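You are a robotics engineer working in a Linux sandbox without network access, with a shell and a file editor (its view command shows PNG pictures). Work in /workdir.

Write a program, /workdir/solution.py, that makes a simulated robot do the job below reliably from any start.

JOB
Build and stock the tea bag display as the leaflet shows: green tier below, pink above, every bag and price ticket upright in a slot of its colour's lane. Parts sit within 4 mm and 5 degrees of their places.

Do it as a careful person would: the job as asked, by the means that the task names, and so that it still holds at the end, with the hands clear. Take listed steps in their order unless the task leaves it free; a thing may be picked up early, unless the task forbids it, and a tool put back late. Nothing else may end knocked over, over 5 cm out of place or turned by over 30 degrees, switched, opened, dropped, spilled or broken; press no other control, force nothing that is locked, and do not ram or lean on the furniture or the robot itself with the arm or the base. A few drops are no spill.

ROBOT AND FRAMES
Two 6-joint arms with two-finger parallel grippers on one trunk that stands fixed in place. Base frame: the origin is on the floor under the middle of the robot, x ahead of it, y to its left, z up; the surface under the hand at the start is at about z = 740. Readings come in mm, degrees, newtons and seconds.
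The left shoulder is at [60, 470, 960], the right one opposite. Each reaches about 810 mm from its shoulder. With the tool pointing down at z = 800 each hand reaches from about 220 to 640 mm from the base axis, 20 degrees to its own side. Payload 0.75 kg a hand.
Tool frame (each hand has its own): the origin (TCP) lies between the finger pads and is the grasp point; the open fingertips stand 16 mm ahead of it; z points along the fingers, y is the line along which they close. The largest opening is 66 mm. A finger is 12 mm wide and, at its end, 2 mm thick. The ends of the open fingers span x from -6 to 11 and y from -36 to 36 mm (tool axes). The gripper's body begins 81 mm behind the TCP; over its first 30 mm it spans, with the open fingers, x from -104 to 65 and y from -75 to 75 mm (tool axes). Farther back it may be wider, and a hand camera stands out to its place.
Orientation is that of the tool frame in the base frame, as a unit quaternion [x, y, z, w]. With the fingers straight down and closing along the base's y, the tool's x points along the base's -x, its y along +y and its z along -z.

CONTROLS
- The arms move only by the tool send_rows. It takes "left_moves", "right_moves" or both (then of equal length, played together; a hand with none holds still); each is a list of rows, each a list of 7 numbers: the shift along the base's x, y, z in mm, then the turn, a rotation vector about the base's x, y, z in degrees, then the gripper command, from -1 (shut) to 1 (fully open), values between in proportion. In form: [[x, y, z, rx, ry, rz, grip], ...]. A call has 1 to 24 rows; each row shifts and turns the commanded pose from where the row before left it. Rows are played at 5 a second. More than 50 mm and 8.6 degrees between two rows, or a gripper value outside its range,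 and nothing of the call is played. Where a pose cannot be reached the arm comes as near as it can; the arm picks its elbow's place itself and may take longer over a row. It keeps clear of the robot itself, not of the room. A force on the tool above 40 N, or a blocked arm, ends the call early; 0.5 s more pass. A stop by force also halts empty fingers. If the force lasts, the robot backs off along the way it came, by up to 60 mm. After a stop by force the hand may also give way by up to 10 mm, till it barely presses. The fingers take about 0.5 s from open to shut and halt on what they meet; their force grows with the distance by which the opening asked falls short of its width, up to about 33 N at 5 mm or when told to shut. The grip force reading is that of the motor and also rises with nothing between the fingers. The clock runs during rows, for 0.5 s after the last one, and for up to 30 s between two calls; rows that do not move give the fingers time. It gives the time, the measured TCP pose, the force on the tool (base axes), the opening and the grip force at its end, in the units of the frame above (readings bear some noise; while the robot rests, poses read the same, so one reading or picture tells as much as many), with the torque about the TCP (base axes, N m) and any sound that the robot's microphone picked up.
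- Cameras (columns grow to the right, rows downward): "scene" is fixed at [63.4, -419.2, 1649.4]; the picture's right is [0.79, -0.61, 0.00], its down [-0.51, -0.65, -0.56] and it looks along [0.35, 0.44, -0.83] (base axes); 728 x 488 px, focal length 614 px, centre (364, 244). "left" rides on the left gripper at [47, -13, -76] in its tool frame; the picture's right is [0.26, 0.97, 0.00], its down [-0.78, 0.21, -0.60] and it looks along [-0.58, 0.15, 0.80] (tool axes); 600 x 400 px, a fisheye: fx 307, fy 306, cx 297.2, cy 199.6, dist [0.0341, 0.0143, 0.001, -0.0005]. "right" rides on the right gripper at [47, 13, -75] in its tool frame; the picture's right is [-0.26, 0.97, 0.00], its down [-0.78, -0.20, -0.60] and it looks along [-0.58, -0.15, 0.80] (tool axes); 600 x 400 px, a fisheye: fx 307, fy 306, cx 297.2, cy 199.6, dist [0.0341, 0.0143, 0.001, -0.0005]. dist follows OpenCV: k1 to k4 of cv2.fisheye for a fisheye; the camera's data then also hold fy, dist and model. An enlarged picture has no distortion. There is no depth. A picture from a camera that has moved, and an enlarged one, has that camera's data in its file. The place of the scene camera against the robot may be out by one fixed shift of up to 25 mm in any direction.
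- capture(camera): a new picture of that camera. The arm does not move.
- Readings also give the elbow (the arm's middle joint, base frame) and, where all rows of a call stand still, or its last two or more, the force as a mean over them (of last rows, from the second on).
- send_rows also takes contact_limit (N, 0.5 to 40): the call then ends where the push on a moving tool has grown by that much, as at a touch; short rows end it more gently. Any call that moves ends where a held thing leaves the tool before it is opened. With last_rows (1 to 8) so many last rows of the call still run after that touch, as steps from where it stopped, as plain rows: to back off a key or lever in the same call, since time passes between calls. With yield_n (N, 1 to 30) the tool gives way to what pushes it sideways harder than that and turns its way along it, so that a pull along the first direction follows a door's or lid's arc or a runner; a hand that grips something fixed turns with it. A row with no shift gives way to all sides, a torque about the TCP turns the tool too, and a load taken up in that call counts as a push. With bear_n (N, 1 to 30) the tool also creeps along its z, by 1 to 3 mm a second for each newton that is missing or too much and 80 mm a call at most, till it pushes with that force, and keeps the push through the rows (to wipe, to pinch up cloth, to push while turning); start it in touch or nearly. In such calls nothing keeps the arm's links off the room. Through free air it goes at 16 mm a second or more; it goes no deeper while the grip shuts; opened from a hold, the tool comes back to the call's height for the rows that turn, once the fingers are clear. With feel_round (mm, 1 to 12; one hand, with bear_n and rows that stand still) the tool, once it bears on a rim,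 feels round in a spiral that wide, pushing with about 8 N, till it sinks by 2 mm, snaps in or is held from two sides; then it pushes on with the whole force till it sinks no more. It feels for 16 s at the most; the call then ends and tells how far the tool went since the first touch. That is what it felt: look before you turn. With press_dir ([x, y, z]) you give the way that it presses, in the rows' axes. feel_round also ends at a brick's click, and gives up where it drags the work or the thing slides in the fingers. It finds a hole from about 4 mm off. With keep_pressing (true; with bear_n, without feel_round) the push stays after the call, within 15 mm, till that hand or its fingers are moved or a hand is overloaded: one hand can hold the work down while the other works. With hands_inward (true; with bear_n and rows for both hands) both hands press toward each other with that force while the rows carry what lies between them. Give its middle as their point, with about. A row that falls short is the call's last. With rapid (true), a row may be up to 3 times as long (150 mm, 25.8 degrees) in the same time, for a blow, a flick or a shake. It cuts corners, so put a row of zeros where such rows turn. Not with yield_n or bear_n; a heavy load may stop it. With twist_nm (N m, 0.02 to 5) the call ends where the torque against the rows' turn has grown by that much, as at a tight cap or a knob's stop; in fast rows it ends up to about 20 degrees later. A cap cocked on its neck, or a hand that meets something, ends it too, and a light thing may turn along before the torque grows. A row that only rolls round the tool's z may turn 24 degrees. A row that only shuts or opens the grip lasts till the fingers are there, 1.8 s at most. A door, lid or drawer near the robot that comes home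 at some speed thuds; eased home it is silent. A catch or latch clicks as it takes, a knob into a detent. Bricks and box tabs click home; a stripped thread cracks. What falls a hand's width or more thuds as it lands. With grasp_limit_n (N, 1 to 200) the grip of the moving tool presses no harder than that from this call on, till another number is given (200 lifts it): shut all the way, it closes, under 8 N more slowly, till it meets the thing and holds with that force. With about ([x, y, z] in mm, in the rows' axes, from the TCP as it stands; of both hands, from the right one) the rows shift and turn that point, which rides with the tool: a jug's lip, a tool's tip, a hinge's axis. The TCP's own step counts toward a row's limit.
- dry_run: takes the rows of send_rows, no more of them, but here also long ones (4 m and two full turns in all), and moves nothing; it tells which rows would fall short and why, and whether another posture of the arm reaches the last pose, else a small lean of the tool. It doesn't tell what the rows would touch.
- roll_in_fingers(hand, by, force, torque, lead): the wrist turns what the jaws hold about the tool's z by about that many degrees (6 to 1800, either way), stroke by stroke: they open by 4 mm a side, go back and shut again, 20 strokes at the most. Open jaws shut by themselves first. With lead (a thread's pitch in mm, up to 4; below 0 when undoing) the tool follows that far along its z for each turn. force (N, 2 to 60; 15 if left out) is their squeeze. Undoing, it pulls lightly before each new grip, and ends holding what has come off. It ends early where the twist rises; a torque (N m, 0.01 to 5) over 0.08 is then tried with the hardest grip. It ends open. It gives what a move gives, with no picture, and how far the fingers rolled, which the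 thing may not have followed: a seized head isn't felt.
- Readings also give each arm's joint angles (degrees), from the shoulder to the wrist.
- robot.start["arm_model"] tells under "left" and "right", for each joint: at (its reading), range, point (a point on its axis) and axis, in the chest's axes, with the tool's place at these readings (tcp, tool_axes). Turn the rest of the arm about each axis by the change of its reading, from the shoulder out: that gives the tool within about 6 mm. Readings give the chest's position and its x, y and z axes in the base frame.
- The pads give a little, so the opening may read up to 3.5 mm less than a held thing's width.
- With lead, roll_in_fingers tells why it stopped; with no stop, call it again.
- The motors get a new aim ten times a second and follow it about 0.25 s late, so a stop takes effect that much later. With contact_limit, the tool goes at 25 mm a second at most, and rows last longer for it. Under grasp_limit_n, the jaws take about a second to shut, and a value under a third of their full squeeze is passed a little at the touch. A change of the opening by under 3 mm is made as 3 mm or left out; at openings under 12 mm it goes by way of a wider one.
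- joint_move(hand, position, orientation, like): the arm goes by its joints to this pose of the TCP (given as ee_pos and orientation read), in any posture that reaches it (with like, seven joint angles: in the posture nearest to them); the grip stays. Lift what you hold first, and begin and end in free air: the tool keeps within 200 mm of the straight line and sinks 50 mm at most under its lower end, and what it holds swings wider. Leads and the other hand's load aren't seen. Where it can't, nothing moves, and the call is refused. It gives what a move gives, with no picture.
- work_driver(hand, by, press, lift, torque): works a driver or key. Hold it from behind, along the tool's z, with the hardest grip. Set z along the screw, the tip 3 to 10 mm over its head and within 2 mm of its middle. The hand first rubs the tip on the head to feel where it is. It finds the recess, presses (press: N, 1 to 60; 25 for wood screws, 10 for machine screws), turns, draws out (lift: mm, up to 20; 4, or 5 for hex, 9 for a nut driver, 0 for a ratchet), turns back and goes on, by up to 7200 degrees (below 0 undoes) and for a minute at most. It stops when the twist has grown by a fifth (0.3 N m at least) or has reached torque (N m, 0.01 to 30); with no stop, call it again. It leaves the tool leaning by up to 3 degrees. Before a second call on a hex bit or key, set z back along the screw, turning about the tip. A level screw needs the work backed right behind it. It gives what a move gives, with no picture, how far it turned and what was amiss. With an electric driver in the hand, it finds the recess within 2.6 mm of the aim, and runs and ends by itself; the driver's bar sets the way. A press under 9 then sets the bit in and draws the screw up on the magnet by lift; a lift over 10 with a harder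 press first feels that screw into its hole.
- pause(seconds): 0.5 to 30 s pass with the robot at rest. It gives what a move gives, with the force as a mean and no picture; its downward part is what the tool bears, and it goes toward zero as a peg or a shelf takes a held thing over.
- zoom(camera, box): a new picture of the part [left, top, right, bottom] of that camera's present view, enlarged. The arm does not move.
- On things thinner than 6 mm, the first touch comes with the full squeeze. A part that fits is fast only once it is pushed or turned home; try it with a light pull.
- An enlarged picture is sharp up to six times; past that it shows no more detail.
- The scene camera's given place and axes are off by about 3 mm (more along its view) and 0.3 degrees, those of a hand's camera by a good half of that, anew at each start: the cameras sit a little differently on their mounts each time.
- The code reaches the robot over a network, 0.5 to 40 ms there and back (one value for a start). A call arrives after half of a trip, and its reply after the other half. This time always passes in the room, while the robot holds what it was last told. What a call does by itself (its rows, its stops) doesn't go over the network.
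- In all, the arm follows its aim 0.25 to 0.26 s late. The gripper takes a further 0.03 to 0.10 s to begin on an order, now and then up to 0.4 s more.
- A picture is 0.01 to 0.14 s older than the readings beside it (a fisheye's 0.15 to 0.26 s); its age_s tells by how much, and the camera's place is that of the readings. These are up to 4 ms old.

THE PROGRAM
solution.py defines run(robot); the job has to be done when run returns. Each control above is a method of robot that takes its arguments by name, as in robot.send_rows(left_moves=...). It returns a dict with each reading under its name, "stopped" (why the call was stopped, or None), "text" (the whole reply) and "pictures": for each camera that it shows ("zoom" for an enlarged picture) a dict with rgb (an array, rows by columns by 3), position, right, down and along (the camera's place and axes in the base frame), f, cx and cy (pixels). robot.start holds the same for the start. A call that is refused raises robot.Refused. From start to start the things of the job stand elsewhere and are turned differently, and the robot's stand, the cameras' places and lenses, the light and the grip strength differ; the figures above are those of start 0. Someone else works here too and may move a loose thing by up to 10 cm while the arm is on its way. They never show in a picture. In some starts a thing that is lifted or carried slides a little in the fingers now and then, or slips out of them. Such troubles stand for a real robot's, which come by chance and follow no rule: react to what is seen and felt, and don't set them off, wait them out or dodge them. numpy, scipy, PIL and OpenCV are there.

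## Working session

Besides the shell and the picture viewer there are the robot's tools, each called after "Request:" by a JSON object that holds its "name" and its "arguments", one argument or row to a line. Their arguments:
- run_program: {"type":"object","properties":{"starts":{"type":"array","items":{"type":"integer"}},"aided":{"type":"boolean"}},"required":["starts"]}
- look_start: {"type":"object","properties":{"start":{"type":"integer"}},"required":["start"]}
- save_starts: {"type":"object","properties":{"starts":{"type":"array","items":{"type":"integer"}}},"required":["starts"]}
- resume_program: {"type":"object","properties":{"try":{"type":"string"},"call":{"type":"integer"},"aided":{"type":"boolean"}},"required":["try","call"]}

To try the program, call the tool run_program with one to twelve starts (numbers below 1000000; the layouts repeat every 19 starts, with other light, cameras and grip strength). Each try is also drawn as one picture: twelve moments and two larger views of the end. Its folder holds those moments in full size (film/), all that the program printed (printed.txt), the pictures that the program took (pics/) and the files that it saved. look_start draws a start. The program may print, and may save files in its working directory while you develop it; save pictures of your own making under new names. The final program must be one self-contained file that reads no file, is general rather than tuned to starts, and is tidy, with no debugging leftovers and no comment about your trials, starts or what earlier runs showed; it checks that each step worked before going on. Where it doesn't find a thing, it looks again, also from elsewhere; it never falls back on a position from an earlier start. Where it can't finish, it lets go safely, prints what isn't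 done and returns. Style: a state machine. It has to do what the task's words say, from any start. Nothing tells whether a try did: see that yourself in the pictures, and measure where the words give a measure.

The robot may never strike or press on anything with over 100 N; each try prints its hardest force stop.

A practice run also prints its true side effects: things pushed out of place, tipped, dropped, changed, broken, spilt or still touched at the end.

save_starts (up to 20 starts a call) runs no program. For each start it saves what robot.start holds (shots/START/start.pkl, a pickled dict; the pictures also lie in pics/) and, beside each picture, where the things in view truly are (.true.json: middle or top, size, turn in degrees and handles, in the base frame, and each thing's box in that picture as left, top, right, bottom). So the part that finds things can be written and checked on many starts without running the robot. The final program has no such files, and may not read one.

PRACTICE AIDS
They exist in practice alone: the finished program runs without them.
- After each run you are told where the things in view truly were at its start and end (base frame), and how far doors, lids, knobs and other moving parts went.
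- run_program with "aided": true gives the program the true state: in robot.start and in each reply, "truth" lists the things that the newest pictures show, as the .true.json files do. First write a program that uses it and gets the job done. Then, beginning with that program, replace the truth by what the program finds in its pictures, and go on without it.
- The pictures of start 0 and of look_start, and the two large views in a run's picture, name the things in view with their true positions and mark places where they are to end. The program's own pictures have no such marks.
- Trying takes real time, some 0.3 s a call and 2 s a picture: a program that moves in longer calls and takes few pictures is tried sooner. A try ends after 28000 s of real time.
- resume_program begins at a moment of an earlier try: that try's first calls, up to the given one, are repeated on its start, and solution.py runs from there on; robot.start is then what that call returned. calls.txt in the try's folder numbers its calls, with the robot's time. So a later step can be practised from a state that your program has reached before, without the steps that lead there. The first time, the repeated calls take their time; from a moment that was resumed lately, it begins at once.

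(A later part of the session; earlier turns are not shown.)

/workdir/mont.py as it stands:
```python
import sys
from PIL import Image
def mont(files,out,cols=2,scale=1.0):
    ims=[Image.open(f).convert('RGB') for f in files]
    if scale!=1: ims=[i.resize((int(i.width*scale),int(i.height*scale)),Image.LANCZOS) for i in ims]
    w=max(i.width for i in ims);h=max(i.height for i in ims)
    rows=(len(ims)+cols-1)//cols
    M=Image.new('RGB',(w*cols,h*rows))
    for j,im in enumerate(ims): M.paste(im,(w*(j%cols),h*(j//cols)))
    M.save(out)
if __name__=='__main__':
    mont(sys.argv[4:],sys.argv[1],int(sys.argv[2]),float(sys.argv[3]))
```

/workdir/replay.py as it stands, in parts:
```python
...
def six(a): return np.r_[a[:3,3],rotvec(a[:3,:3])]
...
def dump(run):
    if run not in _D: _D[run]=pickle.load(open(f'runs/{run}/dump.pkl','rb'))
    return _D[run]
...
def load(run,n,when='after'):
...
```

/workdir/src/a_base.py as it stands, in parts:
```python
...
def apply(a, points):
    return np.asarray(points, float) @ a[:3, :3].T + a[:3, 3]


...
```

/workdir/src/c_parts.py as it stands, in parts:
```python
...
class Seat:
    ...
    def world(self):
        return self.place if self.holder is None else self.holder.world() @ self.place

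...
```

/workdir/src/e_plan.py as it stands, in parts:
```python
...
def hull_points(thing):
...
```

```bash
cd /workdir && ls runs | tail -14; grep -n "look 9[0-9] " runs/019_start30/log.txt | cut -c1-260; awk '/look 91 /,/look 99 /' runs/019_start30/log.txt | cut -c1-230
```

```text
018_start7
018_start8
019_start15
019_start22
019_start23
019_start28
019_start29
019_start30
019_start31
019_start32
019_start33
019_start35
019_start36
019_start37
498:   look 90 c463 0.6s hand [ 0.2 -0.5  0.2  0.2 -0.6 -0.2] all [121 176] part [29 32] inhand [-0.  -0.1 -0.7  0.1 -0.   0.1] sd [0.5 0.8 0.4] BAD pink tier[46 95]
507:   look 91 c470 0.1s hand [-0.1  0.  -0.6  0.1 -0.3 -0. ] all [193 237] part [43 50] seat [ 0.3 -0.4 -0.  -0.  -0.2  0. ] 
511:   look 92 c476 0.1s hand [-0.   0.2  0.1 -0.1  0.1  0. ] all [165 192] part [31 50] seat [-0.7 -0.2  0.   0.  -0.3 -0. ] 
517:   look 93 c480 0.1s hand [-0.3 -0.2 -0.2 -0.3 -0.  -0.1] all [168 204] part [28 42] inhand [-0.1  1.2  1.3 -0.2  0.  -0. ] sd [0.5 0.8 0.4] BAD yellow price ticket[ 7 18]
521:   look 94 c484 0.2s hand [ 0.2 -0.3  0.6 -0.3 -0.1 -0. ] all [176 242] part [36 42] inhand [-0.1  1.3  1.2 -0.2  0.1 -0. ] sd [0.5 0.8 0.4] 
529:   look 95 c490 0.6s hand [-0.  -0.2  2.7  0.8  0.1 -0.1] all [206 311] part [33 51] seat [-0.4 -0.8  0.  -0.  -0.2 -0.2] BAD caddy[ 2 19] red tea bag[ 8 19] yellow tea bag[16 29]
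532:   look 96 c494 0.1s hand [-0.  -0.  -0.3 -0.2  0.  -0. ] all [195 199] part [46 47] seat [-0.5 -0.2  0.1  0.  -0.2  0.1] 
538:   look 97 c498 0.1s hand [-0.  -0.1 -0.3 -0.3  0.  -0.1] all [170 191] part [26 36] inhand [-0.  -1.3  3.1 -0.2  0.  -0.1] sd [0.5 0.9 0.4] 
542:   look 98 c502 0.9s hand [ 0.   0.3  1.  -0.3 -0.   0.1] all [101 190] part [32 42] inhand [ 0.  -1.2  3.1 -0.2  0.  -0.2] sd [0.5 0.8 0.4] BAD pink tier[49 99] red tea bag[ 9 38]
551:   look 99 c509 0.8s hand [ 0.1  0.2  2.3 -0.2 -0.1  0. ] all [154 245] part [36 50] seat [-0.5 -1.2  0.  -0.   0.1 -0.5] BAD pink tier[ 72 121] red tea bag[ 5 31]
   look 91 c470 0.1s hand [-0.1  0.  -0.6  0.1 -0.3 -0. ] all [193 237] part [43 50] seat [ 0.3 -0.4 -0.  -0.  -0.2  0. ] 
TASK left yellow tea bag from [326.1 302.7 746. ] to [334.5   8.9 904.2] Grip(tilt=15, camera_above=True, offset=0) cost 4.4 t=934.6
   move c473 r by [ -65.2 -421.9   83. ] off [-0.9  0.7  0.9 -0.1 -0.4  0.1] f [ 4.5 -1.5  3.9] o 28.3 
   move c475 l by [  60.8 -195.8 -240.9] off [-1.4 -0.3 -2.   0.   0.4 -0.3] f [0.5 1.1 2.7] o 28.3 
   look 92 c476 0.1s hand [-0.   0.2  0.1 -0.1  0.1  0. ] all [165 192] part [31 50] seat [-0.7 -0.2  0.   0.  -0.3 -0. ] 
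  grasp c476
   move c477 l by [  1.3  -1.7 -33.1] off [-0.6 -0.9 -0.3  0.2  0.2 -0. ] f [ 1.1 -0.1  3.2] o 28.3 
   opening 7.8 12.0
  lift c478
   move c479 l by [-0.  0. 35.] off [ 1.2  0.2  0.5  0.3  0.1 -0. ] f [ 0.1 -0.1 -3.2] o 7.6 
   look 93 c480 0.1s hand [-0.3 -0.2 -0.2 -0.3 -0.  -0.1] all [168 204] part [28 42] inhand [-0.1  1.2  1.3 -0.2  0.  -0. ] sd [0.5 0.8 0.4] BAD yellow price ticket[ 7 18]
  carry c480
   move c483 l by [   8.7 -296.4  156.5] off [ 0.2  0.7  2.6 -0.5 -0.3 -0.1] f [-7.4 10.1 -5.7] o 7.3 
  align c483
   look 94 c484 0.2s hand [ 0.2 -0.3  0.6 -0.3 -0.1 -0. ] all [176 242] part [36 42] inhand [-0.1  1.3  1.2 -0.2  0.1 -0. ] sd [0.5 0.8 0.4] 
   move c485 l by [ -0.8   0.2 -13.4] off [ 0.3 -0.8 -1.1 -0.  -0.2  0.1] f [ 1.3 -0.6  2.9] o 7.3 
  insert c485
   move c486 l by [ -0.3   1.2 -12. ] off [-0.2 -0.7 -1.5 -0.  -0.1  0.1] f [  7.7 -11.6   2.5] o 7.3 
   move c487 l by [ 0.2  1.  -7.8] off [-0.1 -0.9 -1.1  0.  -0.1  0. ] f [  7.  -11.2   2.2] o 7.3 
  release c487
   move c489 l by [ 0. -0. 35.] off [ 0.1  0.   0.3 -0.1 -0.1  0.1] f [-5.7  9.  -4.7] o 28.3 
  verify c489
   look 95 c490 0.6s hand [-0.  -0.2  2.7  0.8  0.1 -0.1] all [206 311] part [33 51] seat [-0.4 -0.8  0.  -0.  -0.2 -0.2] BAD caddy[ 2 19] red tea bag[ 8 19] yellow tea bag[16 29]
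TASK left red tea bag from [372.7 298.9 746.1] to [334.6  93.7 906.4] Grip(tilt=15, camera_above=True, offset=0) cost 3.4 t=976.8
   move c493 l by [  37.8  295.3 -160.7] off [ 0.2 -0.1  0.4 -0.2 -0.2 -0.4] f [ 6.2 -3.1 -1.6] o 28.3 
   look 96 c494 0.1s hand [-0.  -0.  -0.3 -0.2  0.  -0. ] all [195 199] part [46 47] seat [-0.5 -0.2  0.1  0.  -0.2  0.1] 
  grasp c494
   move c495 l by [  0.1  -0.2 -32.4] off [-0.2  1.4 -1.8  0.2  0.  -0.3] f [0.2 1.2 3.5] o 28.3 
   opening 7.5 20.3
  lift c496
   move c497 l by [-0.  0. 35.] off [ 0.5 -1.2  1.1 -0.1 -0.  -0.4] f [ 1.6  0.7 -4.5] o 7.5 
   look 97 c498 0.1s hand [-0.  -0.1 -0.3 -0.3  0.  -0.1] all [170 191] part [26 36] inhand [-0.  -1.3  3.1 -0.2  0.  -0.1] sd [0.5 0.9 0.4] 
  carry c498
   move c501 l by [ -37.1 -208.1  158.6] off [ 0.8 -1.2 -0.8 -0.  -0.2 -0.1] f [-3.3  5.  -2.2] o 7.3 
  align c501
   look 98 c502 0.9s hand [ 0.   0.3  1.  -0.3 -0.   0.1] all [101 190] part [32 42] inhand [ 0.  -1.2  3.1 -0.2  0.  -0.2] sd [0.5 0.8 0.4] BAD pink tier[49 99] red tea bag[ 9 38]
   move c503 l by [ -1.4  -0.  -10.7] off [-0.7 -0.1 -1.   0.3 -0.1 -0.1] f [ 1.8 -1.9  2.4] o 7.3 
  insert c503
   move c504 l by [  0.7   0.5 -12. ] off [-0.8 -0.9  1.  -0.  -0.  -0.1] f [ 0.7 -2.3  3.7] o 7.3 
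   move c505 l by [  0.8   1.2 -10.3] off [-0.2 -1.5  1.6 -0.1 -0.1 -0.1] f [ 0.5 -0.9  2.6] o 7.3 
   move c506 l by [ 0.2  1.6 -1.5] off [-0.6 -1.   0.2 -0.1  0.  -0.2] f [ 6.1 -7.7  1. ] o 7.3 
  release c506
   move c508 l by [-0.  0. 35.] off [ 0.2  0.2  0.8 -0.2 -0.   0.1] f [ 1.3 -1.9 -2.6] o 28.3 
  verify c508
   look 99 c509 0.8s hand [ 0.1  0.2  2.3 -0.2 -0.1  0. ] all [154 245] part [36 50] seat [-0.5 -1.2  0.  -0.   0.1 -0.5] BAD pink tier[ 72 121] red tea bag[ 5 31]
```

```bash
cd /workdir && grep -n "^TASK" runs/019_start30/log.txt | tail -12 | cut -c1-160; awk '/look 75 /,/look 91 /' runs/019_start30/log.txt | grep -v "^   move" | cut -c1-230
```

```text
552:TASK left red price ticket from [476.2 425.  746. ] to [301.2  91.4 912.4] Grip(tilt=8, camera_above=True, offset=0) cost 6.7 t=1015.7
574:TASK left blue price ticket from [436.  407.8 746. ] to [301.5 -74.3 907.4] Grip(tilt=22, camera_above=True, offset=0) cost 6.5 t=1053.8
599:TASK left yellow price ticket from [516.7 442.3 746. ] to [301.1   9.3 909.7] Grip(tilt=15, camera_above=True, offset=0) cost 6.5 t=1100.9
615:TASK left yellow price ticket from [557.  456.5 746. ] to [301.4   9.7 909.7] Grip(tilt=15, camera_above=True, offset=0) cost 6.5 t=1134.7
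624:TASK left yellow price ticket from [556.2 457.2 746.1] to [301.4   9.7 909.7] Grip(tilt=15, camera_above=True, offset=0) cost 7.0 t=1154.6
634:TASK left yellow price ticket from [545.8 453.1 746.1] to [301.4   9.7 909.7] Grip(tilt=8, camera_above=True, offset=0) cost 7.1 t=1167.6
644:TASK left yellow price ticket from [546.5 449.4 746.1] to [301.4   9.7 909.7] Grip(tilt=8, camera_above=True, offset=0) cost 7.1 t=1185.4
652:TASK left yellow price ticket from [546.9 449.1 746.1] to [301.4   9.7 909.7] Grip(tilt=8, camera_above=True, offset=0) cost 7.1 t=1202.3
660:TASK left yellow price ticket from [547.1 448.9 746. ] to [301.4   9.7 909.7] Grip(tilt=15, camera_above=True, offset=0) cost 7.0 t=1214.8
669:TASK left yellow price ticket from [547.1 448.9 746. ] to [301.4   9.6 909.7] Grip(tilt=15, camera_above=True, offset=0) cost 7.0 t=1229.5
677:TASK left yellow price ticket from [546.6 449.4 746. ] to [301.4   9.6 909.7] Grip(tilt=15, camera_above=True, offset=0) cost 7.0 t=1242.0
685:TASK left yellow price ticket from [546.5 449.5 746. ] to [301.4   9.6 909.7] Grip(tilt=15, camera_above=True, offset=0) cost 7.0 t=1254.9
   look 75 c388 0.2s hand [-0.   0.  -0.3 -0.3  0.  -0.1] all [269 323] part [36 50] seat [ 0.  -0.1  0.1  0.   0.   0. ] BAD green tier[ 3 23]
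  grasp c388
   opening 7.3 23.3
  lift c390
   look 76 c392 0.3s hand [ 0.  -0.1 -0.1 -0.2 -0.  -0.1] all [236 286] part [29 40] inhand [-0.2 -0.3  3.1  0.1  0.  -0.1] sd [0.5 0.9 0.4] BAD green tier[ 3 24]
  carry c392
  align c395
   look 77 c396 0.6s hand [-0.2 -1.1 -3.7 -0.4  0.1 -0. ] all [163 246] part [21 33] inhand [-0.2 -0.4  3.2  0.1  0.  -0.1] sd [0.5 0.9 0.4] 
   look 78 c398 0.3s hand [ 0.   0.1 -0.1 -0.1  0.  -0.2] all [157 252] part [22 35] inhand [-0.2 -0.3  3.3  0.1  0.  -0.1] sd [0.5 0.8 0.4] BAD pink tier[105 179]
  insert c398
  release c401
  verify c403
   look 79 c404 0.6s hand [-0.6  1.5 -2.2 -0.5 -0.   0.1] all [269 348] part [29 33] seat [-0.7 -0.8  0.   0.1 -0.2 -0.5] BAD red tea bag[11 19]
TASK left red tea bag from [556.5 289.1 746. ] to [386.2  84.5 907.6] Grip(tilt=22, camera_above=True, offset=0) cost 2.7 t=806.1
   look 80 c408 0.3s hand [-0.1 -0.3 -0.4 -0.3  0.   0. ] all [234 287] part [31 41] seat [ 0.4 -0.1  0.   0.   0.   0.1] BAD yellow tea bag[ 5 13] red price ticket[ 9 17]
  grasp c408
   opening 7.3 25.6
  lift c411
   look 81 c413 0.2s hand [-0.2 -0.1 -0.2 -0.3 -0.  -0.1] all [221 250] part [26 36] inhand [-0.2  1.2  0.5  0.1  0.   0.1] sd [0.5 0.9 0.4] 
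  carry c413
  align c416
   look 82 c417 0.6s hand [-0.1 -0.2 -3.6 -0.  -0.2  0. ] all [161 232] part [23 32] inhand [-0.2  1.2  0.5  0.1  0.1  0.1] sd [0.5 0.9 0.4] 
  insert c419
  release c422
  verify c424
   look 83 c425 0.6s hand [ 0.4  0.9  4.8 -0.7  0.1 -0.2] all [232 297] part [16 33] seat [ 0.7  0.7 -0.  -0.   0.  -0.1] BAD red tea bag[16 33]
TASK right blue tea bag from [ 341.9 -212.4  746.2] to [384.4 -76.9 901.8] Grip(tilt=22, camera_above=True, offset=0) cost 3.4 t=846.1
   look 84 c431 0.1s hand [-0.1 -0.3  0.1 -0.  -0.2 -0. ] all [213 247] part [22 31] seat [-0.2  0.   0.2 -0.  -0.1 -0.1] 
  grasp c431
   opening 7.5 23.7
  lift c434
   look 85 c436 0.2s hand [ 0.1 -0.1 -0.2  0.  -0.3 -0.1] all [218 254] part [16 27] inhand [-0.1 -0.8  0.5 -0.1 -0.  -0.1] sd [0.5 0.9 0.5] BAD blue tea bag[16 27]
  carry c436
  align c439
   look 86 c440 0.2s hand [-0.3 -0.3  0.9  0.1 -0.1  0.2] all [136 168] part [19 21] inhand [ 0.  -1.  -4.6 -0.1 -0.  -0.1] sd [0.7 1.5 1.1] 
  insert c441
  release c447
  verify c449
   look 87 c450 0.1s hand [ 0.2 -0.4  0.3  0.1 -0.3  0. ] all [245 291] part [38 49] seat [ 1.7  1.   0.  -0.   0.2 -0.1] 
TASK right blue tea bag from [ 524.8 -214.9  746.2] to [334.5 -75.3 901. ] Grip(tilt=15, camera_above=True, offset=0) cost 3.2 t=895.5
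   look 88 c454 0.1s hand [ 0.1 -0.  -0.3  0.  -0.2 -0. ] all [208 271] part [18 38] seat [ 0.9 -0.2  0.2  0.1  0.4 -0.1] BAD blue tea bag[18 38]
  grasp c454
   opening 7.5 19.9
  lift c457
   look 89 c459 0.1s hand [ 0.3 -0.   0.3  0.1 -0.2 -0. ] all [207 265] part [26 27] inhand [-0.  -0.1 -0.9  0.1 -0.   0.1] sd [0.5 0.9 0.4] 
  carry c459
  align c462
   look 90 c463 0.6s hand [ 0.2 -0.5  0.2  0.2 -0.6 -0.2] all [121 176] part [29 32] inhand [-0.  -0.1 -0.7  0.1 -0.   0.1] sd [0.5 0.8 0.4] BAD pink tier[46 95]
  insert c464
  release c467
  verify c469
   look 91 c470 0.1s hand [-0.1  0.  -0.6  0.1 -0.3 -0. ] all [193 237] part [43 50] seat [ 0.3 -0.4 -0.  -0.  -0.2  0. ] 
```

```bash
cd /workdir && rm -f /tmp/m.png; python3 mont.py /tmp/m.png 2 1.3 runs/019_start30/L074.jpg runs/019_start30/L077.jpg runs/019_start30/L082.jpg runs/019_start30/L083.jpg; awk '/look 66 /,/look 75 /' runs/019_start30/log.txt | grep -v "^   move" | cut -c1-230
```

```text
   look 66 c341 0.3s hand [-0.  -0.1 -0.4 -0.1  0.1 -0.1] all [315 400] BAD caddy[16 28] red tea bag[12 30] post[ 1 24]
   located pink tier [532.1  67.4   0.1] ['pink [266 337]']
TASK left pink tier from [532.1  67.4 740. ] to [359.3   9.  879. ] Grip(tilt=22, camera_above=True, offset=0) cost 3.2 t=688.9
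   look 67 c345 0.6s hand [ 1.7  0.1 -0.  -0.2 -0.5  0.2] all [290 467] part [239 357] seat [533.9  67.4 740.    0.    0.    0.5] BAD green tier[45 79] post[ 0 16]
  grasp c345
   opening 29.8 33.2
  lift c347
   look 68 c349 1.0s hand [-0.   0.  -0.1 -0.3 -0.1 -0. ] all [224 471] part [191 323] inhand [ 0.1 -0.6  0.5  0.1 -0.  -0.1] sd [0.2 0.3 0.3] BAD green tier[ 33 101] pink tier[191 323] post[ 0 16] post[ 0 28]
  carry c349
  align c352
   look 69 c353 0.5s hand [-0.   0.  -0.  -0.2  0.  -0. ] all [185 259] part [185 253] inhand [ 0.1 -0.6  0.4  0.1  0.1 -0.1] sd [0.1 0.3 0.3] 
  insert c356
  unjam c358
  align c359
   look 70 c360 0.4s hand [-0.  -0.   0.  -0.3 -0.1 -0.1] all [194 260] part [194 253] inhand [ 0.1 -0.8  0.6  1.5  0.7 -0.2] sd [0.2 0.3 0.3] 
  insert c361
  unjam c363
  align c364
   look 71 c365 0.4s hand [-0.  -0.  -0.  -0.3 -0.  -0.1] all [181 262] part [181 258] inhand [ 0.2 -1.1  0.8  3.1  1.3 -0.2] sd [0.2 0.3 0.4] 
  insert c366
  unjam c368
  align c369
   look 72 c370 0.4s hand [-0.  -0.  -0.  -0.2 -0.1 -0.1] all [177 259] part [177 256] inhand [ 0.3 -1.4  1.2  5.1  1.4 -0.1] sd [0.1 0.3 0.4] 
  insert c372
  unjam c374
  align c375
   look 73 c376 0.4s hand [-0.  -0.  -0.  -0.3 -0.  -0.1] all [181 261] part [181 261] inhand [ 0.3 -1.9  1.5  7.   1.5 -0.1] sd [0.1 0.3 0.3] 
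  insert c377
  release c380
  verify c382
   look 74 c383 0.8s hand [-0.7  0.1 -4.4 -0.2  0.3 -0.2] all [173 334] part [173 310] seat [ 0.2 -0.2  0.5  0.  -0.   0. ] BAD pink tier[173 310] caddy[ 0 23]
TASK left yellow tea bag from [508.4 293.9 746.1] to [381.    2.1 902.9] Grip(tilt=22, camera_above=True, offset=0) cost 3.8 t=766.3
   look 75 c388 0.2s hand [-0.   0.  -0.3 -0.3  0.  -0.1] all [269 323] part [36 50] seat [ 0.  -0.1  0.1  0.   0.   0. ] BAD green tier[ 3 23]
```

View /tmp/m.png

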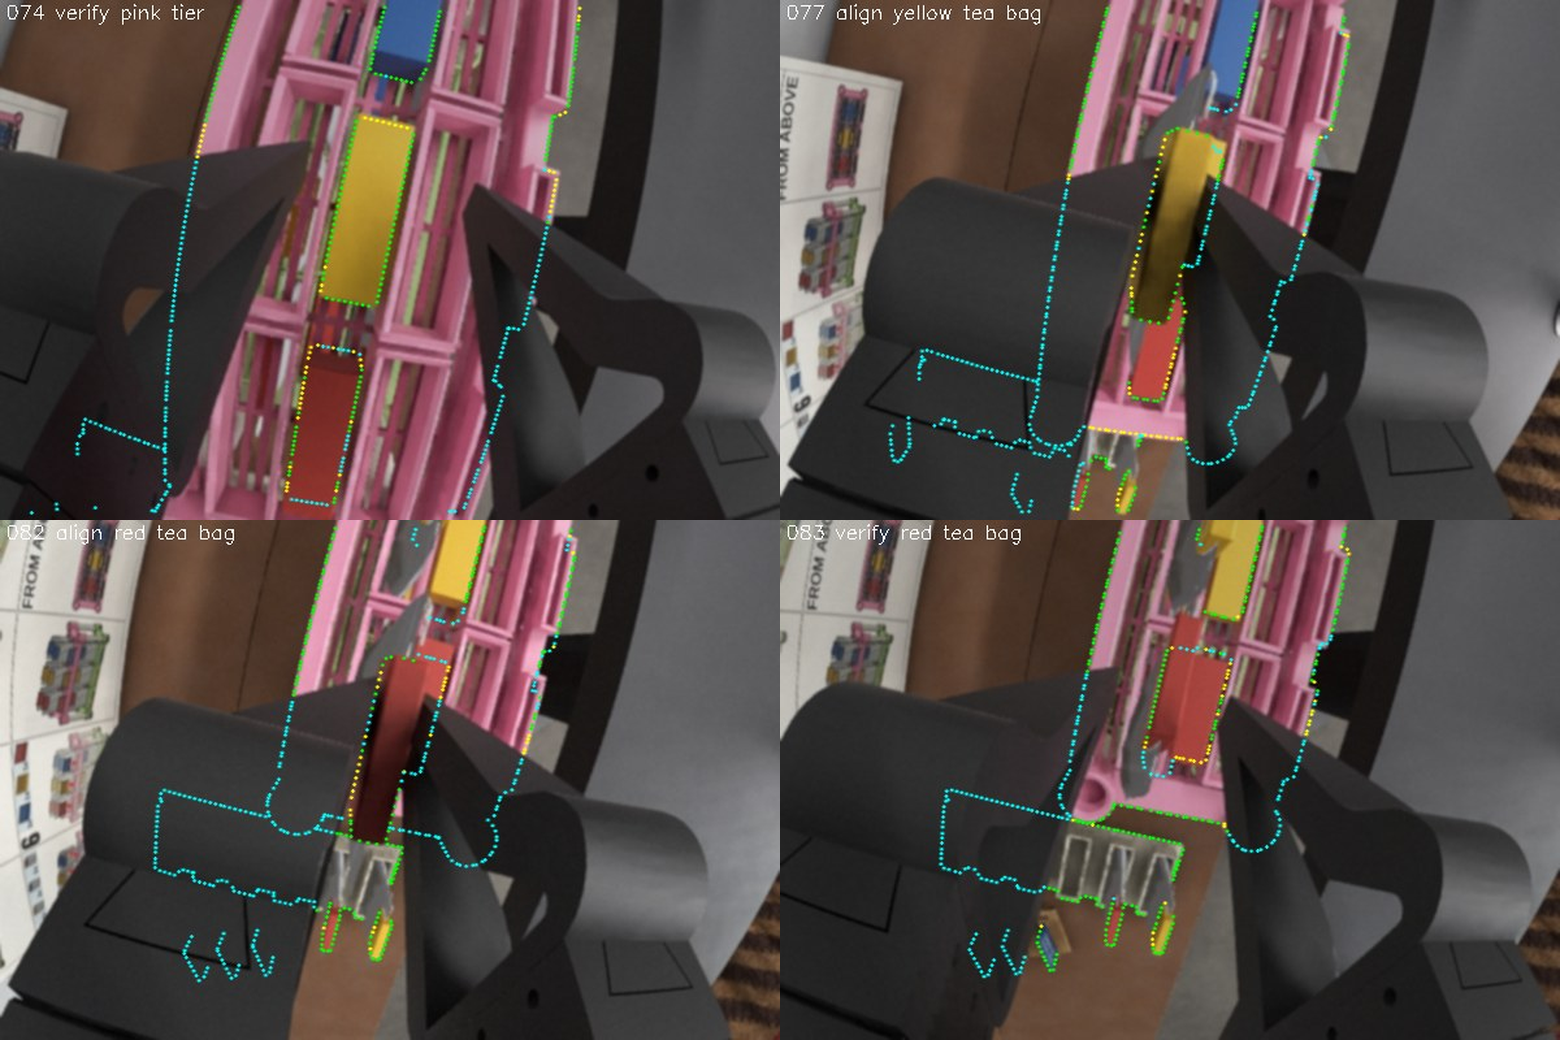

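```bash
cd /workdir && cat > t_tmp.py <<'E'
from replay import *
D=dump('019_start30')
for n,T in D['truth']:
    if n>380:
        r=[(x['name'],np.round(x['centre'],1),x.get('turn'),{k:v for k,v in x.items() if k not in('name','centre','box','size','turn')}) for x in T if 'pink' in x['name']]
        if r: print(n,r[0])
print([ (x['name'],np.round(x['centre'],1)) for x in D['truth'][-1][1]])
print(D['truth'][-1][1][0])
E
./py t_tmp.py | cut -c1-400 | awk 'NR<8 || NR%6==0 || /\[\(/ || /^{/'
```

```text
381 ('pink rack tier', array([356.,   5., 910.]), None, {'yaw': -89.0, 'tilt': 4, 'foot_top_z': [878.0, 941.0]})
382 ('pink rack tier', array([359.,   3., 910.]), None, {'yaw': -89.0, 'tilt': 4, 'foot_top_z': [878.0, 941.0]})
383 ('pink rack tier', array([359.,   3., 910.]), None, {'yaw': -89.0, 'tilt': 4, 'foot_top_z': [878.0, 941.0]})
384 ('pink rack tier', array([359.,   3., 910.]), None, {'yaw': -89.0, 'tilt': 4, 'foot_top_z': [878.0, 941.0]})
385 ('pink rack tier', array([359.,   3., 910.]), None, {'yaw': -89.0, 'tilt': 4, 'foot_top_z': [878.0, 941.0]})
386 ('pink rack tier', array([359.,   3., 910.]), None, {'yaw': -89.0, 'tilt': 4, 'foot_top_z': [878.0, 941.0]})
387 ('pink rack tier', array([359.,   3., 910.]), None, {'yaw': -89.0, 'tilt': 4, 'foot_top_z': [878.0, 941.0]})
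392 ('pink rack tier', array([359.,   3., 910.]), None, {'yaw': -89.0, 'tilt': 4, 'foot_top_z': [878.0, 941.0]})
398 ('pink rack tier', array([359.,   4., 910.]), None, {'yaw': -89.0, 'tilt': 4, 'foot_top_z': [878.0, 941.0]})
404 ('pink rack tier', array([363.,   0., 909.]), None, {'yaw': -91.0, 'tilt': 3, 'foot_top_z': [878.0, 940.0]})
410 ('pink rack tier', array([363.,   0., 909.]), None, {'yaw': -91.0, 'tilt': 3, 'foot_top_z': [878.0, 940.0]})
416 ('pink rack tier', array([363.,   0., 909.]), None, {'yaw': -91.0, 'tilt': 3, 'foot_top_z': [878.0, 940.0]})
422 ('pink rack tier', array([362.,   8., 901.]), None, {'yaw': -90.0, 'tilt': 0, 'foot_top_z': [879.0, 922.0]})
428 ('pink rack tier', array([361.,   9., 900.]), None, {'yaw': -90.0, 'tilt': 0, 'foot_top_z': [879.0, 922.0]})
434 ('pink rack tier', array([361.,   9., 900.]), None, {'yaw': -90.0, 'tilt': 0, 'foot_top_z': [879.0, 922.0]})
440 ('pink rack tier', array([361.,   9., 900.]), None, {'yaw': -90.0, 'tilt': 0, 'foot_top_z': [879.0, 922.0]})
446 ('pink rack tier', array([361.,  10., 900.]), None, {'yaw': -90.0, 'tilt': 0, 'foot_top_z': [879.0, 922.0]})
452 ('pink rack tier', array([361.,   9., 900.]), None, {'yaw': -90.0, 'tilt': 0, 'foot_top_z': [879.0, 922.0]})
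458 ('pink rack tier', array([361.,   9., 900.]), None, {'yaw': -90.0, 'tilt': 0, 'foot_top_z': [879.0, 922.0]})
464 ('pink rack tier', array([361.,   9., 900.]), None, {'yaw': -90.0, 'tilt': 0, 'foot_top_z': [879.0, 922.0]})
470 ('pink rack tier', array([361.,   9., 900.]), None, {'yaw': -90.0, 'tilt': 0, 'foot_top_z': [879.0, 922.0]})
476 ('pink rack tier', array([361.,   9., 900.]), None, {'yaw': -90.0, 'tilt': 0, 'foot_top_z': [879.0, 922.0]})
482 ('pink rack tier', array([361.,   9., 900.]), None, {'yaw': -90.0, 'tilt': 0, 'foot_top_z': [879.0, 922.0]})
488 ('pink rack tier', array([361.,   9., 900.]), None, {'yaw': -90.0, 'tilt': 0, 'foot_top_z': [879.0, 922.0]})
494 ('pink rack tier', array([361.,   9., 900.]), None, {'yaw': -90.0, 'tilt': 0, 'foot_top_z': [879.0, 922.0]})
500 ('pink rack tier', array([361.,   9., 900.]), None, {'yaw': -90.0, 'tilt': 0, 'foot_top_z': [879.0, 922.0]})
506 ('pink rack tier', array([361.,   9., 900.]), None, {'yaw': -90.0, 'tilt': 0, 'foot_top_z': [879.0, 922.0]})
512 ('pink rack tier', array([361.,   9., 900.]), None, {'yaw': -90.0, 'tilt': 0, 'foot_top_z': [879.0, 922.0]})
518 ('pink rack tier', array([361.,   9., 900.]), None, {'yaw': -90.0, 'tilt': 0, 'foot_top_z': [879.0, 922.0]})
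524 ('pink rack tier', array([361.,   9., 900.]), None, {'yaw': -90.0, 'tilt': 0, 'foot_top_z': [879.0, 922.0]})
530 ('pink rack tier', array([361.,   9., 900.]), None, {'yaw': -90.0, 'tilt': 0, 'foot_top_z': [879.0, 922.0]})
536 ('pink rack tier', array([361.,   9., 900.]), None, {'yaw': -90.0, 'tilt': 0, 'foot_top_z': [879.0, 922.0]})
542 ('pink rack tier', array([361.,   9., 900.]), None, {'yaw': -90.0, 'tilt': 0, 'foot_top_z': [879.0, 922.0]})
548 ('pink rack tier', array([361.,   9., 900.]), None, {'yaw': -90.0, 'tilt': 0, 'foot_top_z': [879.0, 922.0]})
554 ('pink rack tier', array([361.,   9., 900.]), None, {'yaw': -90.0, 'tilt': 0, 'foot_top_z': [879.0, 922.0]})
560 ('pink rack tier', array([361.,   9., 900.]), None, {'yaw': -90.0, 'tilt': 0, 'foot_top_z': [879.0, 922.0]})
566 ('pink rack tier', array([361.,   9., 900.]), None, {'yaw': -90.0, 'tilt': 0, 'foot_top_z': [879.0, 922.0]})
572 ('pink rack tier', array([361.,   9., 900.]), None, {'yaw': -90.0, 'tilt': 0, 'foot_top_z': [879.0, 922.0]})
578 ('pink rack tier', array([361.,   9., 900.]), None, {'yaw': -90.0, 'tilt': 0, 'foot_top_z': [879.0, 922.0]})
584 ('pink rack tier', array([361.,   9., 900.]), None, {'yaw': -90.0, 'tilt': 0, 'foot_top_z': [879.0, 922.0]})
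590 ('pink rack tier', array([361.,   9., 900.]), None, {'yaw': -90.0, 'tilt': 0, 'foot_top_z': [879.0, 922.0]})
596 ('pink rack tier', array([361.,   9., 900.]), None, {'yaw': -90.0, 'tilt': 0, 'foot_top_z': [879.0, 922.0]})
602 ('pink rack tier', array([361.,   9., 900.]), None, {'yaw': -90.0, 'tilt': 0, 'foot_top_z': [879.0, 922.0]})
608 ('pink rack tier', array([361.,   9., 900.]), None, {'yaw': -90.0, 'tilt': 0, 'foot_top_z': [879.0, 922.0]})
614 ('pink rack tier', array([361.,   9., 900.]), None, {'yaw': -90.0, 'tilt': 0, 'foot_top_z': [879.0, 922.0]})
620 ('pink rack tier', array([361.,   9., 900.]), None, {'yaw': -90.0, 'tilt': 0, 'foot_top_z': [879.0, 922.0]})
626 ('pink rack tier', array([361.,   9., 900.]), None, {'yaw': -90.0, 'tilt': 0, 'foot_top_z': [879.0, 922.0]})
632 ('pink rack tier', array([361.,   9., 900.]), None, {'yaw': -90.0, 'tilt': 0, 'foot_top_z': [879.0, 922.0]})
638 ('pink rack tier', array([361.,   9., 900.]), None, {'yaw': -90.0, 'tilt': 0, 'foot_top_z': [879.0, 922.0]})
644 ('pink rack tier', array([361.,   9., 900.]), None, {'yaw': -90.0, 'tilt': 0, 'foot_top_z': [879.0, 922.0]})
650 ('pink rack tier', array([361.,   9., 900.]), None, {'yaw': -90.0, 'tilt': 0, 'foot_top_z': [879.0, 922.0]})
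[('green rack tier', array([362.,   9., 761.])), ('pink rack tier', array([361.,   9., 900.])), ('yellow-tagged tea bag', array([336.,   8., 954.])), ('red-tagged tea bag', array([335.,  90., 954.])), ('blue-tagged tea bag', array([336., -73., 816.])), ('blue-tagged tea bag', array([386., -73., 816.])), ('yellow-tagged tea bag', array([385.,   6., 955.])), ('red-tagged tea bag', array([388.,  94.,
{'name': 'green rack tier', 'centre': [362.0, 9.0, 761.0], 'size': [321.0, 131.0, 43.0], 'yaw': -90.0, 'tilt': 0, 'foot_top_z': [740.0, 783.0]}
```

```bash
cd /workdir && sed -n 552,624p runs/019_start30/log.txt | cut -c1-210
```

```text
TASK left red price ticket from [476.2 425.  746. ] to [301.2  91.4 912.4] Grip(tilt=8, camera_above=True, offset=0) cost 6.7 t=1015.7
   move c513 l by [ 142.2  335.7 -224.7] off [ 0.3 -1.6  1.  -0.2 -0.1  0. ] f [0.2 0.2 2.4] o 25.3 
   look 100 c514 0.1s hand [-0.  -0.   0.  -0.2 -0.2 -0.1] all [135 156] part [30 35] seat [-0.1  0.  -0.  -0.  -0.   0.1] BAD blue price ticket[ 8 20]
  grasp c514
   move c515 l by [ -0.    1.8 -26.6] off [-0.2 -0.6  0.5 -0.1 -0.3  0.1] f [ 1.4 -0.9  2.5] o 25.3 
   opening 2.1 17.7
  lift c516
   move c517 l by [ 0.  0. 28.] off [ 0.4  0.1 -0.3  0.1  0.   0.2] f [ 0.4  0.2 -5.1] o 2.1 
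   look 101 c518 0.2s hand [-0.1  0.1 -0.1 -0.3 -0.1  0. ] all [102 158] part [14 34] inhand [ 0.1 -0.5  1.6  0.1 -0.1  0.1] sd [0.3 0.4 0.5] BAD blue price ticket[ 6 17] red price ticket[14 34] yellow price ti
  carry c518
   move c521 l by [-174.3 -336.9  164.6] off [ 2.6 -0.3  0.7  0.1  0.   0.2] f [ 0.9 -0.2  3. ] o 2.1 
  align c521
   look 102 c522 0.8s hand [-0.2 -0.6  3.3 -0.6 -0.2 -0.5] all [ 74 141] part [19 46] inhand [ 0.1 -0.6  1.6  0.1 -0.2  0.1] sd [0.2 0.4 0.5] BAD red tea bag[ 4 34] red price ticket[19 46]
   move c523 l by [ -2.6   2.  -14.2] off [-0.5 -0.5  0.5  0.1 -0.2 -0.4] f [ 1.5 -1.4  2.3] o 2.1 
  insert c523
   move c524 l by [  0.5   0.7 -12. ] off [ 0.3  0.8  1.6  0.  -0.   0.1] f [-0.1 -1.1  2.1] o 2.1 
   move c525 l by [-0.3 -0.7 -6.3] off [ 0.4  0.8  0.4  0.2 -0.  -0.2] f [0.9 2.4 1. ] o 2.1 
  release c525
   move c527 l by [ 0. -0. 28.] off [-0.7  0.4 -0.   0.   0.1 -0. ] f [ 0.9 -0.6 -3.7] o 10.0 
  verify c527
   look 103 c528 0.8s hand [-0.  -0.1  2.6 -0.4 -0.1 -0. ] all [ 96 145] part [32 36] seat [ 0.3 -0.  -0.   0.   0.4  0.4] BAD red tea bag[ 1 31]
   judge red price ticket [-0.   0.1  0.  -0.   0.7  1.5] [33 35] err 0.3 1.6 
TASK left blue price ticket from [436.  407.8 746. ] to [301.5 -74.3 907.4] Grip(tilt=22, camera_above=True, offset=0) cost 6.5 t=1053.8
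   move c532 l by [ 135.2  315.9 -165.3] off [-1.5 -0.4 -0.3 -0.1  0.4  0.1] f [ 0.3 -0.5  3.4] o 26.1 
   look 104 c533 0.1s hand [-0.1 -0.  -0.2 -0.2 -0.1 -0. ] all [132 180] part [ 2 20] seat [ 0.2  0.  -0.   0.   0.1  0. ] BAD blue price ticket[ 2 20] yellow price ticket[ 0 23]
  grasp c533
   move c534 l by [-14.4  -5.7   2.8] off [-0.6  1.2 -0.3 -0.1  0.2 -0.1] f [ 5.4  0.4 -4.1] o 26.1 
   move c535 l by [  6.4   1.3 -27. ] off [ 0.4  0.1  0.4 -0.1 -0.1  0. ] f [-3.4 -0.3  3. ] o 26.1 
   opening 2.1 17.5
  lift c536
   move c537 l by [-0.  0. 28.] off [ 1.9 -0.8  0.8 -0.4  0.   0.5] f [ 1.7 -0.4 -4.1] o 2.1 
   look 105 c538 0.1s hand [-0.3  0.1 -0.1 -0.2 -0.1 -0.2] all [149 183] part [18 19] inhand [ 0.1  0.   0.5  0.  -0.   0. ] sd [0.3 0.4 0.5] BAD yellow price ticket[ 3 33]
  carry c538
   move c541 l by [-129.5 -480.2  159. ] off [-0.7 -1.2  7.4 -0.7 -0.7 -0.1] f [ 0.6 -1.3  3.1] o 2.1 
  align c541
   look 106 c542 0.3s hand [ 0.1 -0.2 -0.6 -0.1  0.1 -0.2] all [178 193] part [20 24] inhand [ 0.2 -0.   0.5 -0.  -0.1  0. ] sd [0.2 0.4 0.5] 
   move c543 l by [  0.1   2.5 -16.6] off [ 0.   0.3 -5.7  0.4 -0.   0.4] f [-3.8  7.1 -0.2] o 2.1 
   move c544 l by [-0.  -0.3  5.6] off [ 0.5  0.8 -3.2  0.3  0.1  0.4] f [ 0.3 -1.5 -3.2] o 2.1 
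   move c545 l by [-0.5 -0.8  3.2] off [ 0.8 -0.1  1.   0.1 -0.1  0.4] f [-1.4  1.7 -3.9] o 2.1 
  insert c545
   move c546 l by [ -0.8   0.3 -12. ] off [ 1.4 -1.2  5.8 -0.8 -0.5  0.4] f [  6.  -11.1   3.4] o 2.1 
   move c547 l by [ -1.4   1.3 -11.8] off [ 0.3 -1.   1.3 -0.4 -0.3 -0.5] f [0.2 2.1 2.9] o 2.1 
  release c547
   move c549 l by [ 0.  0. 28.] off [-2.8 -0.4 -4.7  0.5  0.1 -0.1] f [-4.3  7.8 -2. ] o 10.0 
  verify c549
   look 107 c550 0.2s hand [-0.2 -0.1  0.  -0.2 -0.  -0.1] all [194 210] part [26 29] seat [ 0.4 -0.  -0.   0.   0.5  0.6] 
   judge blue price ticket [-0.  -0.  -0.   0.   0.5  1.2] [28 30] err 0.2 1.3 
TASK left yellow price ticket from [516.7 442.3 746. ] to [301.1   9.3 909.7] Grip(tilt=15, camera_above=True, offset=0) cost 6.5 t=1100.9
   move c554 l by [ 218.7  518.7 -158.1] off [ 1.9 -0.2  0.2 -0.1 -0.4 -0.1] f [ 1.  -0.6  1.8] o 26.1 
   look 108 c555 0.1s hand [ 0.   0.1 -0.2 -0.3 -0.  -0.1] all [ 74 110] part [ 0 33] seat [-0.2 -0.1 -0.   0.  -0.1  0. ] BAD yellow price ticket[ 0 33]
!Trouble('the yellow price ticket is not where it was')
  recover c555
   move c557 l by [ 0.  0. 35.] off [ 0.6 -0.3 -0.6 -0.1 -0.1 -0.4] f [-0.1 -1.2 -4. ] o 26.1 
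  search c557
   move c559 l by [-43.    2.6  98.4] off [-0.4 -1.   1.9  0.2  0.1  0. ] f [-0.2 -1.  -3.6] o 26.1 
   look 109 c561 0.1s hand [-0.1 -0.1 -0.2 -0.3 -0.1 -0. ] all [132 136] 
   move c563 l by [-69.8  60.4  -3.3] off [ 0.8  0.3  1.9  0.1 -0.1  0.1] f [ 6.9  1.8 -0.9] o 66.0 
   look 110 c564 0.0s hand [-0.  -0.  -0.  -0.3  0.  -0.1] all [59 59] 
   move c566 l by [129.4  -0.3  -2. ] off [-0.2  0.2  2.   0.2 -0.2  0.1] f [-9.3 -2.6 -2.1] o 66.0 
   look 111 c567 0.0s hand [ 0.1  0.2 -0.3 -0.1 -0.1 -0.1] all [83 84] 
   move c569 l by [ -60.  -140.4   -1.8] off [ 0.5  0.9 -0.9  0.1 -0.4  0.2] f [ 8.5  0.5 -0.6] o 66.0 
   look 112 c570 0.1s hand [-0.2 -0.2 -0.2 -0.4  0.1 -0.2] all [188 202] BAD post[ 5 16]
   located ticket stand [520.9 431.4  34.9] ['None [0 0]', 'yellow [13 18]']
TASK left yellow price ticket from [557.  456.5 746. ] to [301.4   9.7 909.7] Grip(tilt=15, camera_above=True, offset=0) cost 6.5 t=1134.7
   move c573 l by [  81.2   92.1 -133.5] off [ 0.3  0.4  0.3 -0.3  0.1 -0.2] f [-5.4 -0.5  2. ] o 25.8 
   look 113 c574 0.1s hand [-0.1  0.1 -0.2 -0.2 -0.1  0. ] all [ 73 113] part [ 3 34] seat [-0.2 -0.1 -0.   0.  -0.1  0. ] BAD yellow price ticket[ 3 34]
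  grasp c574
   move c575 l by [-11.3  -6.6  -1.3] off [ 0.4 -0.6 -1.9 -0.2  0.6  0.2] f [ 8.2  0.5 -2.7] o 25.8 
   move c576 l by [  3.5   3.2 -25.7] off [ 0.9 -0.5  0.8  0.   0.3 -0.1] f [-4.5 -1.4  2.2] o 25.8 
!Trouble('the fingers missed the yellow price ticket')
  recover c577
   move c580 l by [ 0. -0. 35.] off [-1.9 -0.  -0.1 -0.   0.2 -0.1] f [ 0.4  0.2 -5.2] o 25.9 
TASK left yellow price ticket from [556.2 457.2 746.1] to [301.4   9.7 909.7] Grip(tilt=15, camera_above=True, offset=0) cost 7.0 t=1154.6
```

```bash
cd /workdir && rm -f /tmp/m.png; python3 mont.py /tmp/m.png 3 0.9 runs/019_start30/L100.jpg runs/019_start30/L101.jpg runs/019_start30/L104.jpg runs/019_start30/L105.jpg runs/019_start30/L108.jpg runs/019_start30/L112.jpg
```

```text
(no output)
```

View /tmp/m.png

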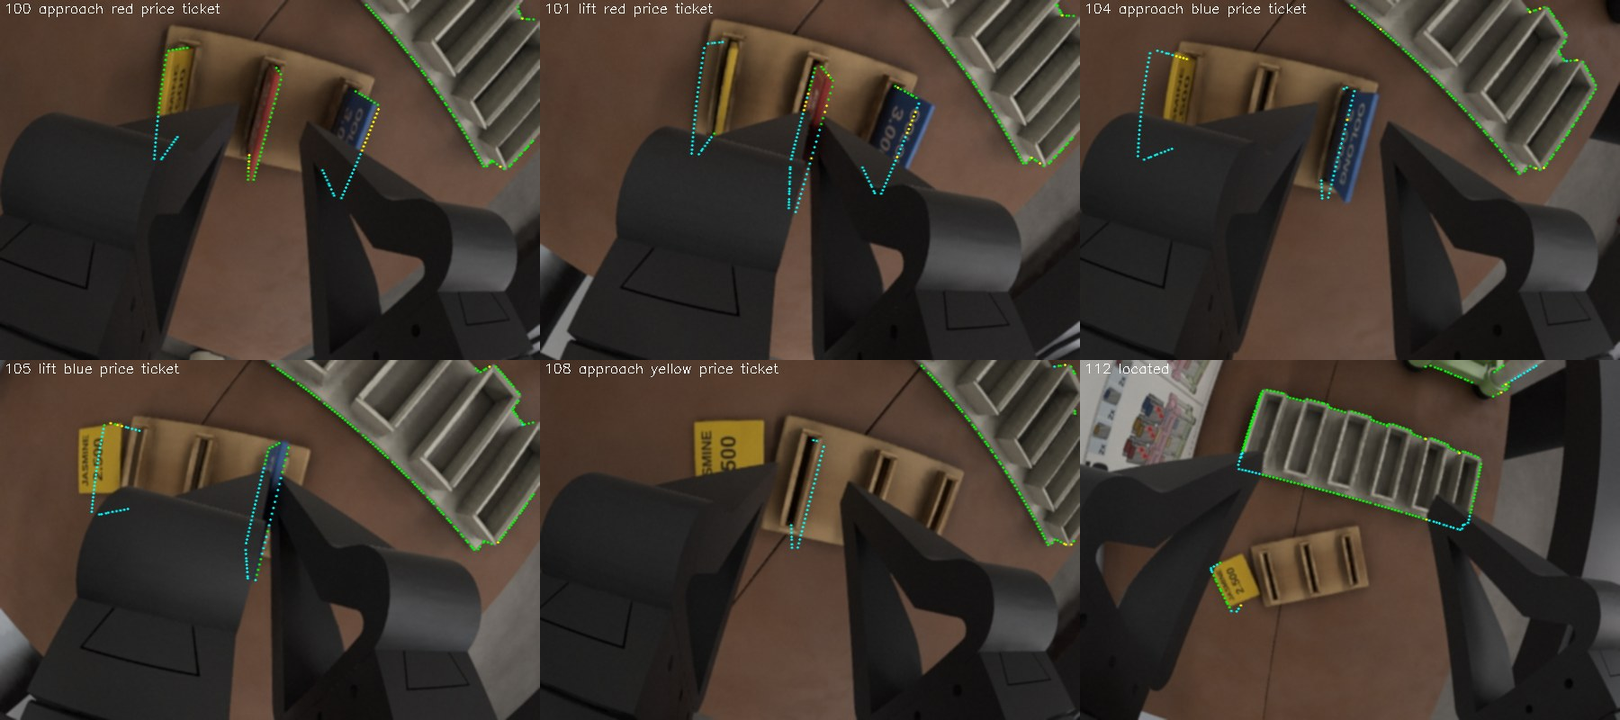

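```bash
cd /workdir && cat > t_tmp.py <<'E'
from replay import *
for run in ('019_start30','019_start32','019_start33','019_start22'):
    D=dump(run); T=dict(D['truth'])
    for n,L in enumerate(D['looks']):
        if L['names'][L['part'] or 0]=='pink tier' and n>40 and L['state'] in('lift','align','verify'):
            job,arm,part=load(run,n); x=[x for x in T[L['call']] if 'pink' in x['name']]; g=[x for x in T[L['call']] if 'green' in x['name']]
            zs=apply(part.world(),hull_points(part))[:,2]
            print(run,n,L['state'],six(part.world()),zs.min().round(1),zs.max().round(1),[(y['centre'],y['foot_top_z']) for y in x],six(job.table.green.world())[[0,1,5]],[y['centre'] for y in g])
E
./py t_tmp.py | cut -c1-250
```

```text
019_start30 68 lift [534.86  68.26 769.61   0.06  -0.21   0.52] 769.2 813.0 [([535.0, 69.0, 791.0], [769.0, 814.0])] [350.42   9.33   0.25] [[362.0, 9.0, 761.0]]
019_start30 69 align [349.62   9.42 912.78  -0.27   0.04  -0.04] 912.0 956.6 [([351.0, 10.0, 935.0], [913.0, 957.0])] [350.42   9.33   0.25] [[362.0, 9.0, 761.0]]
019_start30 70 align [349.47  11.47 914.49   1.34   0.44   0.19] 910.2 961.7 [([351.0, 11.0, 937.0], [910.0, 964.0])] [350.42   9.33   0.25] [[362.0, 9.0, 761.0]]
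019_start30 71 align [349.43  10.91 909.25   1.6    0.58   0.11] 904.1 957.4 [([351.0, 11.0, 932.0], [904.0, 959.0])] [350.42   9.33   0.25] [[362.0, 9.0, 761.0]]
019_start30 72 align [349.76  11.87 916.01   1.7    0.08   0.24] 911.2 963.8 [([352.0, 12.0, 939.0], [911.0, 966.0])] [350.41   9.33   0.25] [[362.0, 9.0, 761.0]]
019_start30 73 align [349.79   9.35 910.82   1.45   0.21   0.48] 906.5 958.1 [([352.0, 9.0, 933.0], [907.0, 959.0])] [350.41   9.33   0.25] [[362.0, 9.0, 761.0]]
019_start30 74 verify [355.91   2.32 879.48   0.03  -0.03   1.04] 879.4 922.6 [([359.0, 3.0, 910.0], [878.0, 941.0])] [355.72   2.54   1.01] [[362.0, 9.0, 761.0]]
019_start32 67 lift [525.01  -2.55 760.99  -0.85   0.48  -0.52] 758.1 806.9 [([518.0, 8.0, 783.0], [759.0, 807.0])] [371.1    1.98   0.16] [[373.0, 8.0, 761.0]]
019_start32 68 align [369.85   2.28 907.91   0.21   0.57   0.17] 906.7 952.2 [([364.0, 10.0, 930.0], [908.0, 951.0])] [371.1    1.98   0.16] [[373.0, 8.0, 761.0]]
019_start32 69 align [368.95   0.08 906.14  -1.27   0.67  -0.07] 901.8 953.5 [([364.0, 9.0, 928.0], [901.0, 956.0])] [371.1    1.98   0.16] [[373.0, 8.0, 761.0]]
019_start32 70 align [369.66  -0.24 908.08  -1.12   0.95  -0.06] 903.9 955.3 [([364.0, 8.0, 930.0], [903.0, 957.0])] [371.1    1.98   0.16] [[373.0, 8.0, 761.0]]
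019_start32 71 align [370.3    0.97 910.92  -1.46   0.24  -0.14] 906.6 958.3 [([365.0, 10.0, 933.0], [907.0, 959.0])] [371.1    1.98   0.16] [[373.0, 8.0, 761.0]]
019_start32 72 align [371.47  -2.07 908.68  -1.63   0.09   0.06] 904.0 956.3 [([366.0, 7.0, 931.0], [904.0, 957.0])] [371.1    1.98   0.16] [[373.0, 8.0, 761.0]]
019_start32 73 align [372.21   1.31 902.35   0.12  -0.04  -0.33] 902.0 945.7 [([367.0, 9.0, 924.0], [902.0, 947.0])] [371.1    1.98   0.16] [[373.0, 8.0, 761.0]]
019_start32 74 verify [377.97   0.69 879.     0.01   0.02  -0.14] 878.9 922.1 [([373.0, 8.0, 900.0], [879.0, 922.0])] [377.72   0.73  -0.13] [[373.0, 8.0, 761.0]]
019_start33 83 lift [555.41  26.31 762.43  -0.43   0.78  -0.14] 760.3 807.5 [([557.0, 26.0, 784.0], [762.0, 806.0])] [401.28  21.01  -0.81] [[411.0, 22.0, 761.0]]
019_start33 84 align [399.02  21.71 909.56   0.28   0.4   -0.94] 908.3 953.8 [([402.0, 21.0, 932.0], [908.0, 955.0])] [401.28  21.01  -0.81] [[411.0, 22.0, 761.0]]
019_start33 85 align [398.84  23.29 906.17   1.     0.52  -0.98] 902.8 952.6 [([402.0, 22.0, 928.0], [903.0, 954.0])] [401.28  21.01  -0.81] [[411.0, 22.0, 761.0]]
019_start33 86 align [399.11  22.46 908.21   0.71   0.11  -1.02] 906.1 953.3 [([402.0, 22.0, 930.0], [905.0, 955.0])] [401.28  21.01  -0.81] [[411.0, 22.0, 761.0]]
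019_start33 87 align [399.36  24.33 911.06   1.32   0.19  -1.01] 907.1 958.0 [([403.0, 23.0, 933.0], [907.0, 960.0])] [401.28  21.01  -0.81] [[411.0, 22.0, 761.0]]
019_start33 88 align [401.25  20.56 908.43   1.22  -0.04  -0.79] 905.0 954.9 [([404.0, 20.0, 931.0], [904.0, 957.0])] [401.28  21.01  -0.81] [[411.0, 22.0, 761.0]]
019_start33 89 verify [407.09  22.42 878.93   0.02   0.03  -0.61] 878.8 922.0 [([411.0, 22.0, 900.0], [879.0, 922.0])] [406.89  22.37  -0.62] [[411.0, 22.0, 761.0]]
019_start22 76 lift [546.05 -26.72 763.74   0.02   0.85   0.17] 762.7 807.8 [([548.0, -25.0, 786.0], [763.0, 809.0])] [406.31 -30.21   0.24] [[408.0, -29.0, 761.0]]
019_start22 77 align [407.52 -29.87 911.3   -0.23  -0.63   0.13] 909.9 955.7 [([409.0, -28.0, 934.0], [911.0, 957.0])] [406.31 -30.21   0.24] [[408.0, -29.0, 761.0]]
019_start22 78 verify [406.24 -30.38 878.87   0.04   0.06   0.36] 878.7 922.0 [([408.0, -29.0, 900.0], [879.0, 922.0])] [406.3  -30.24   0.26] [[408.0, -29.0, 761.0]]
```

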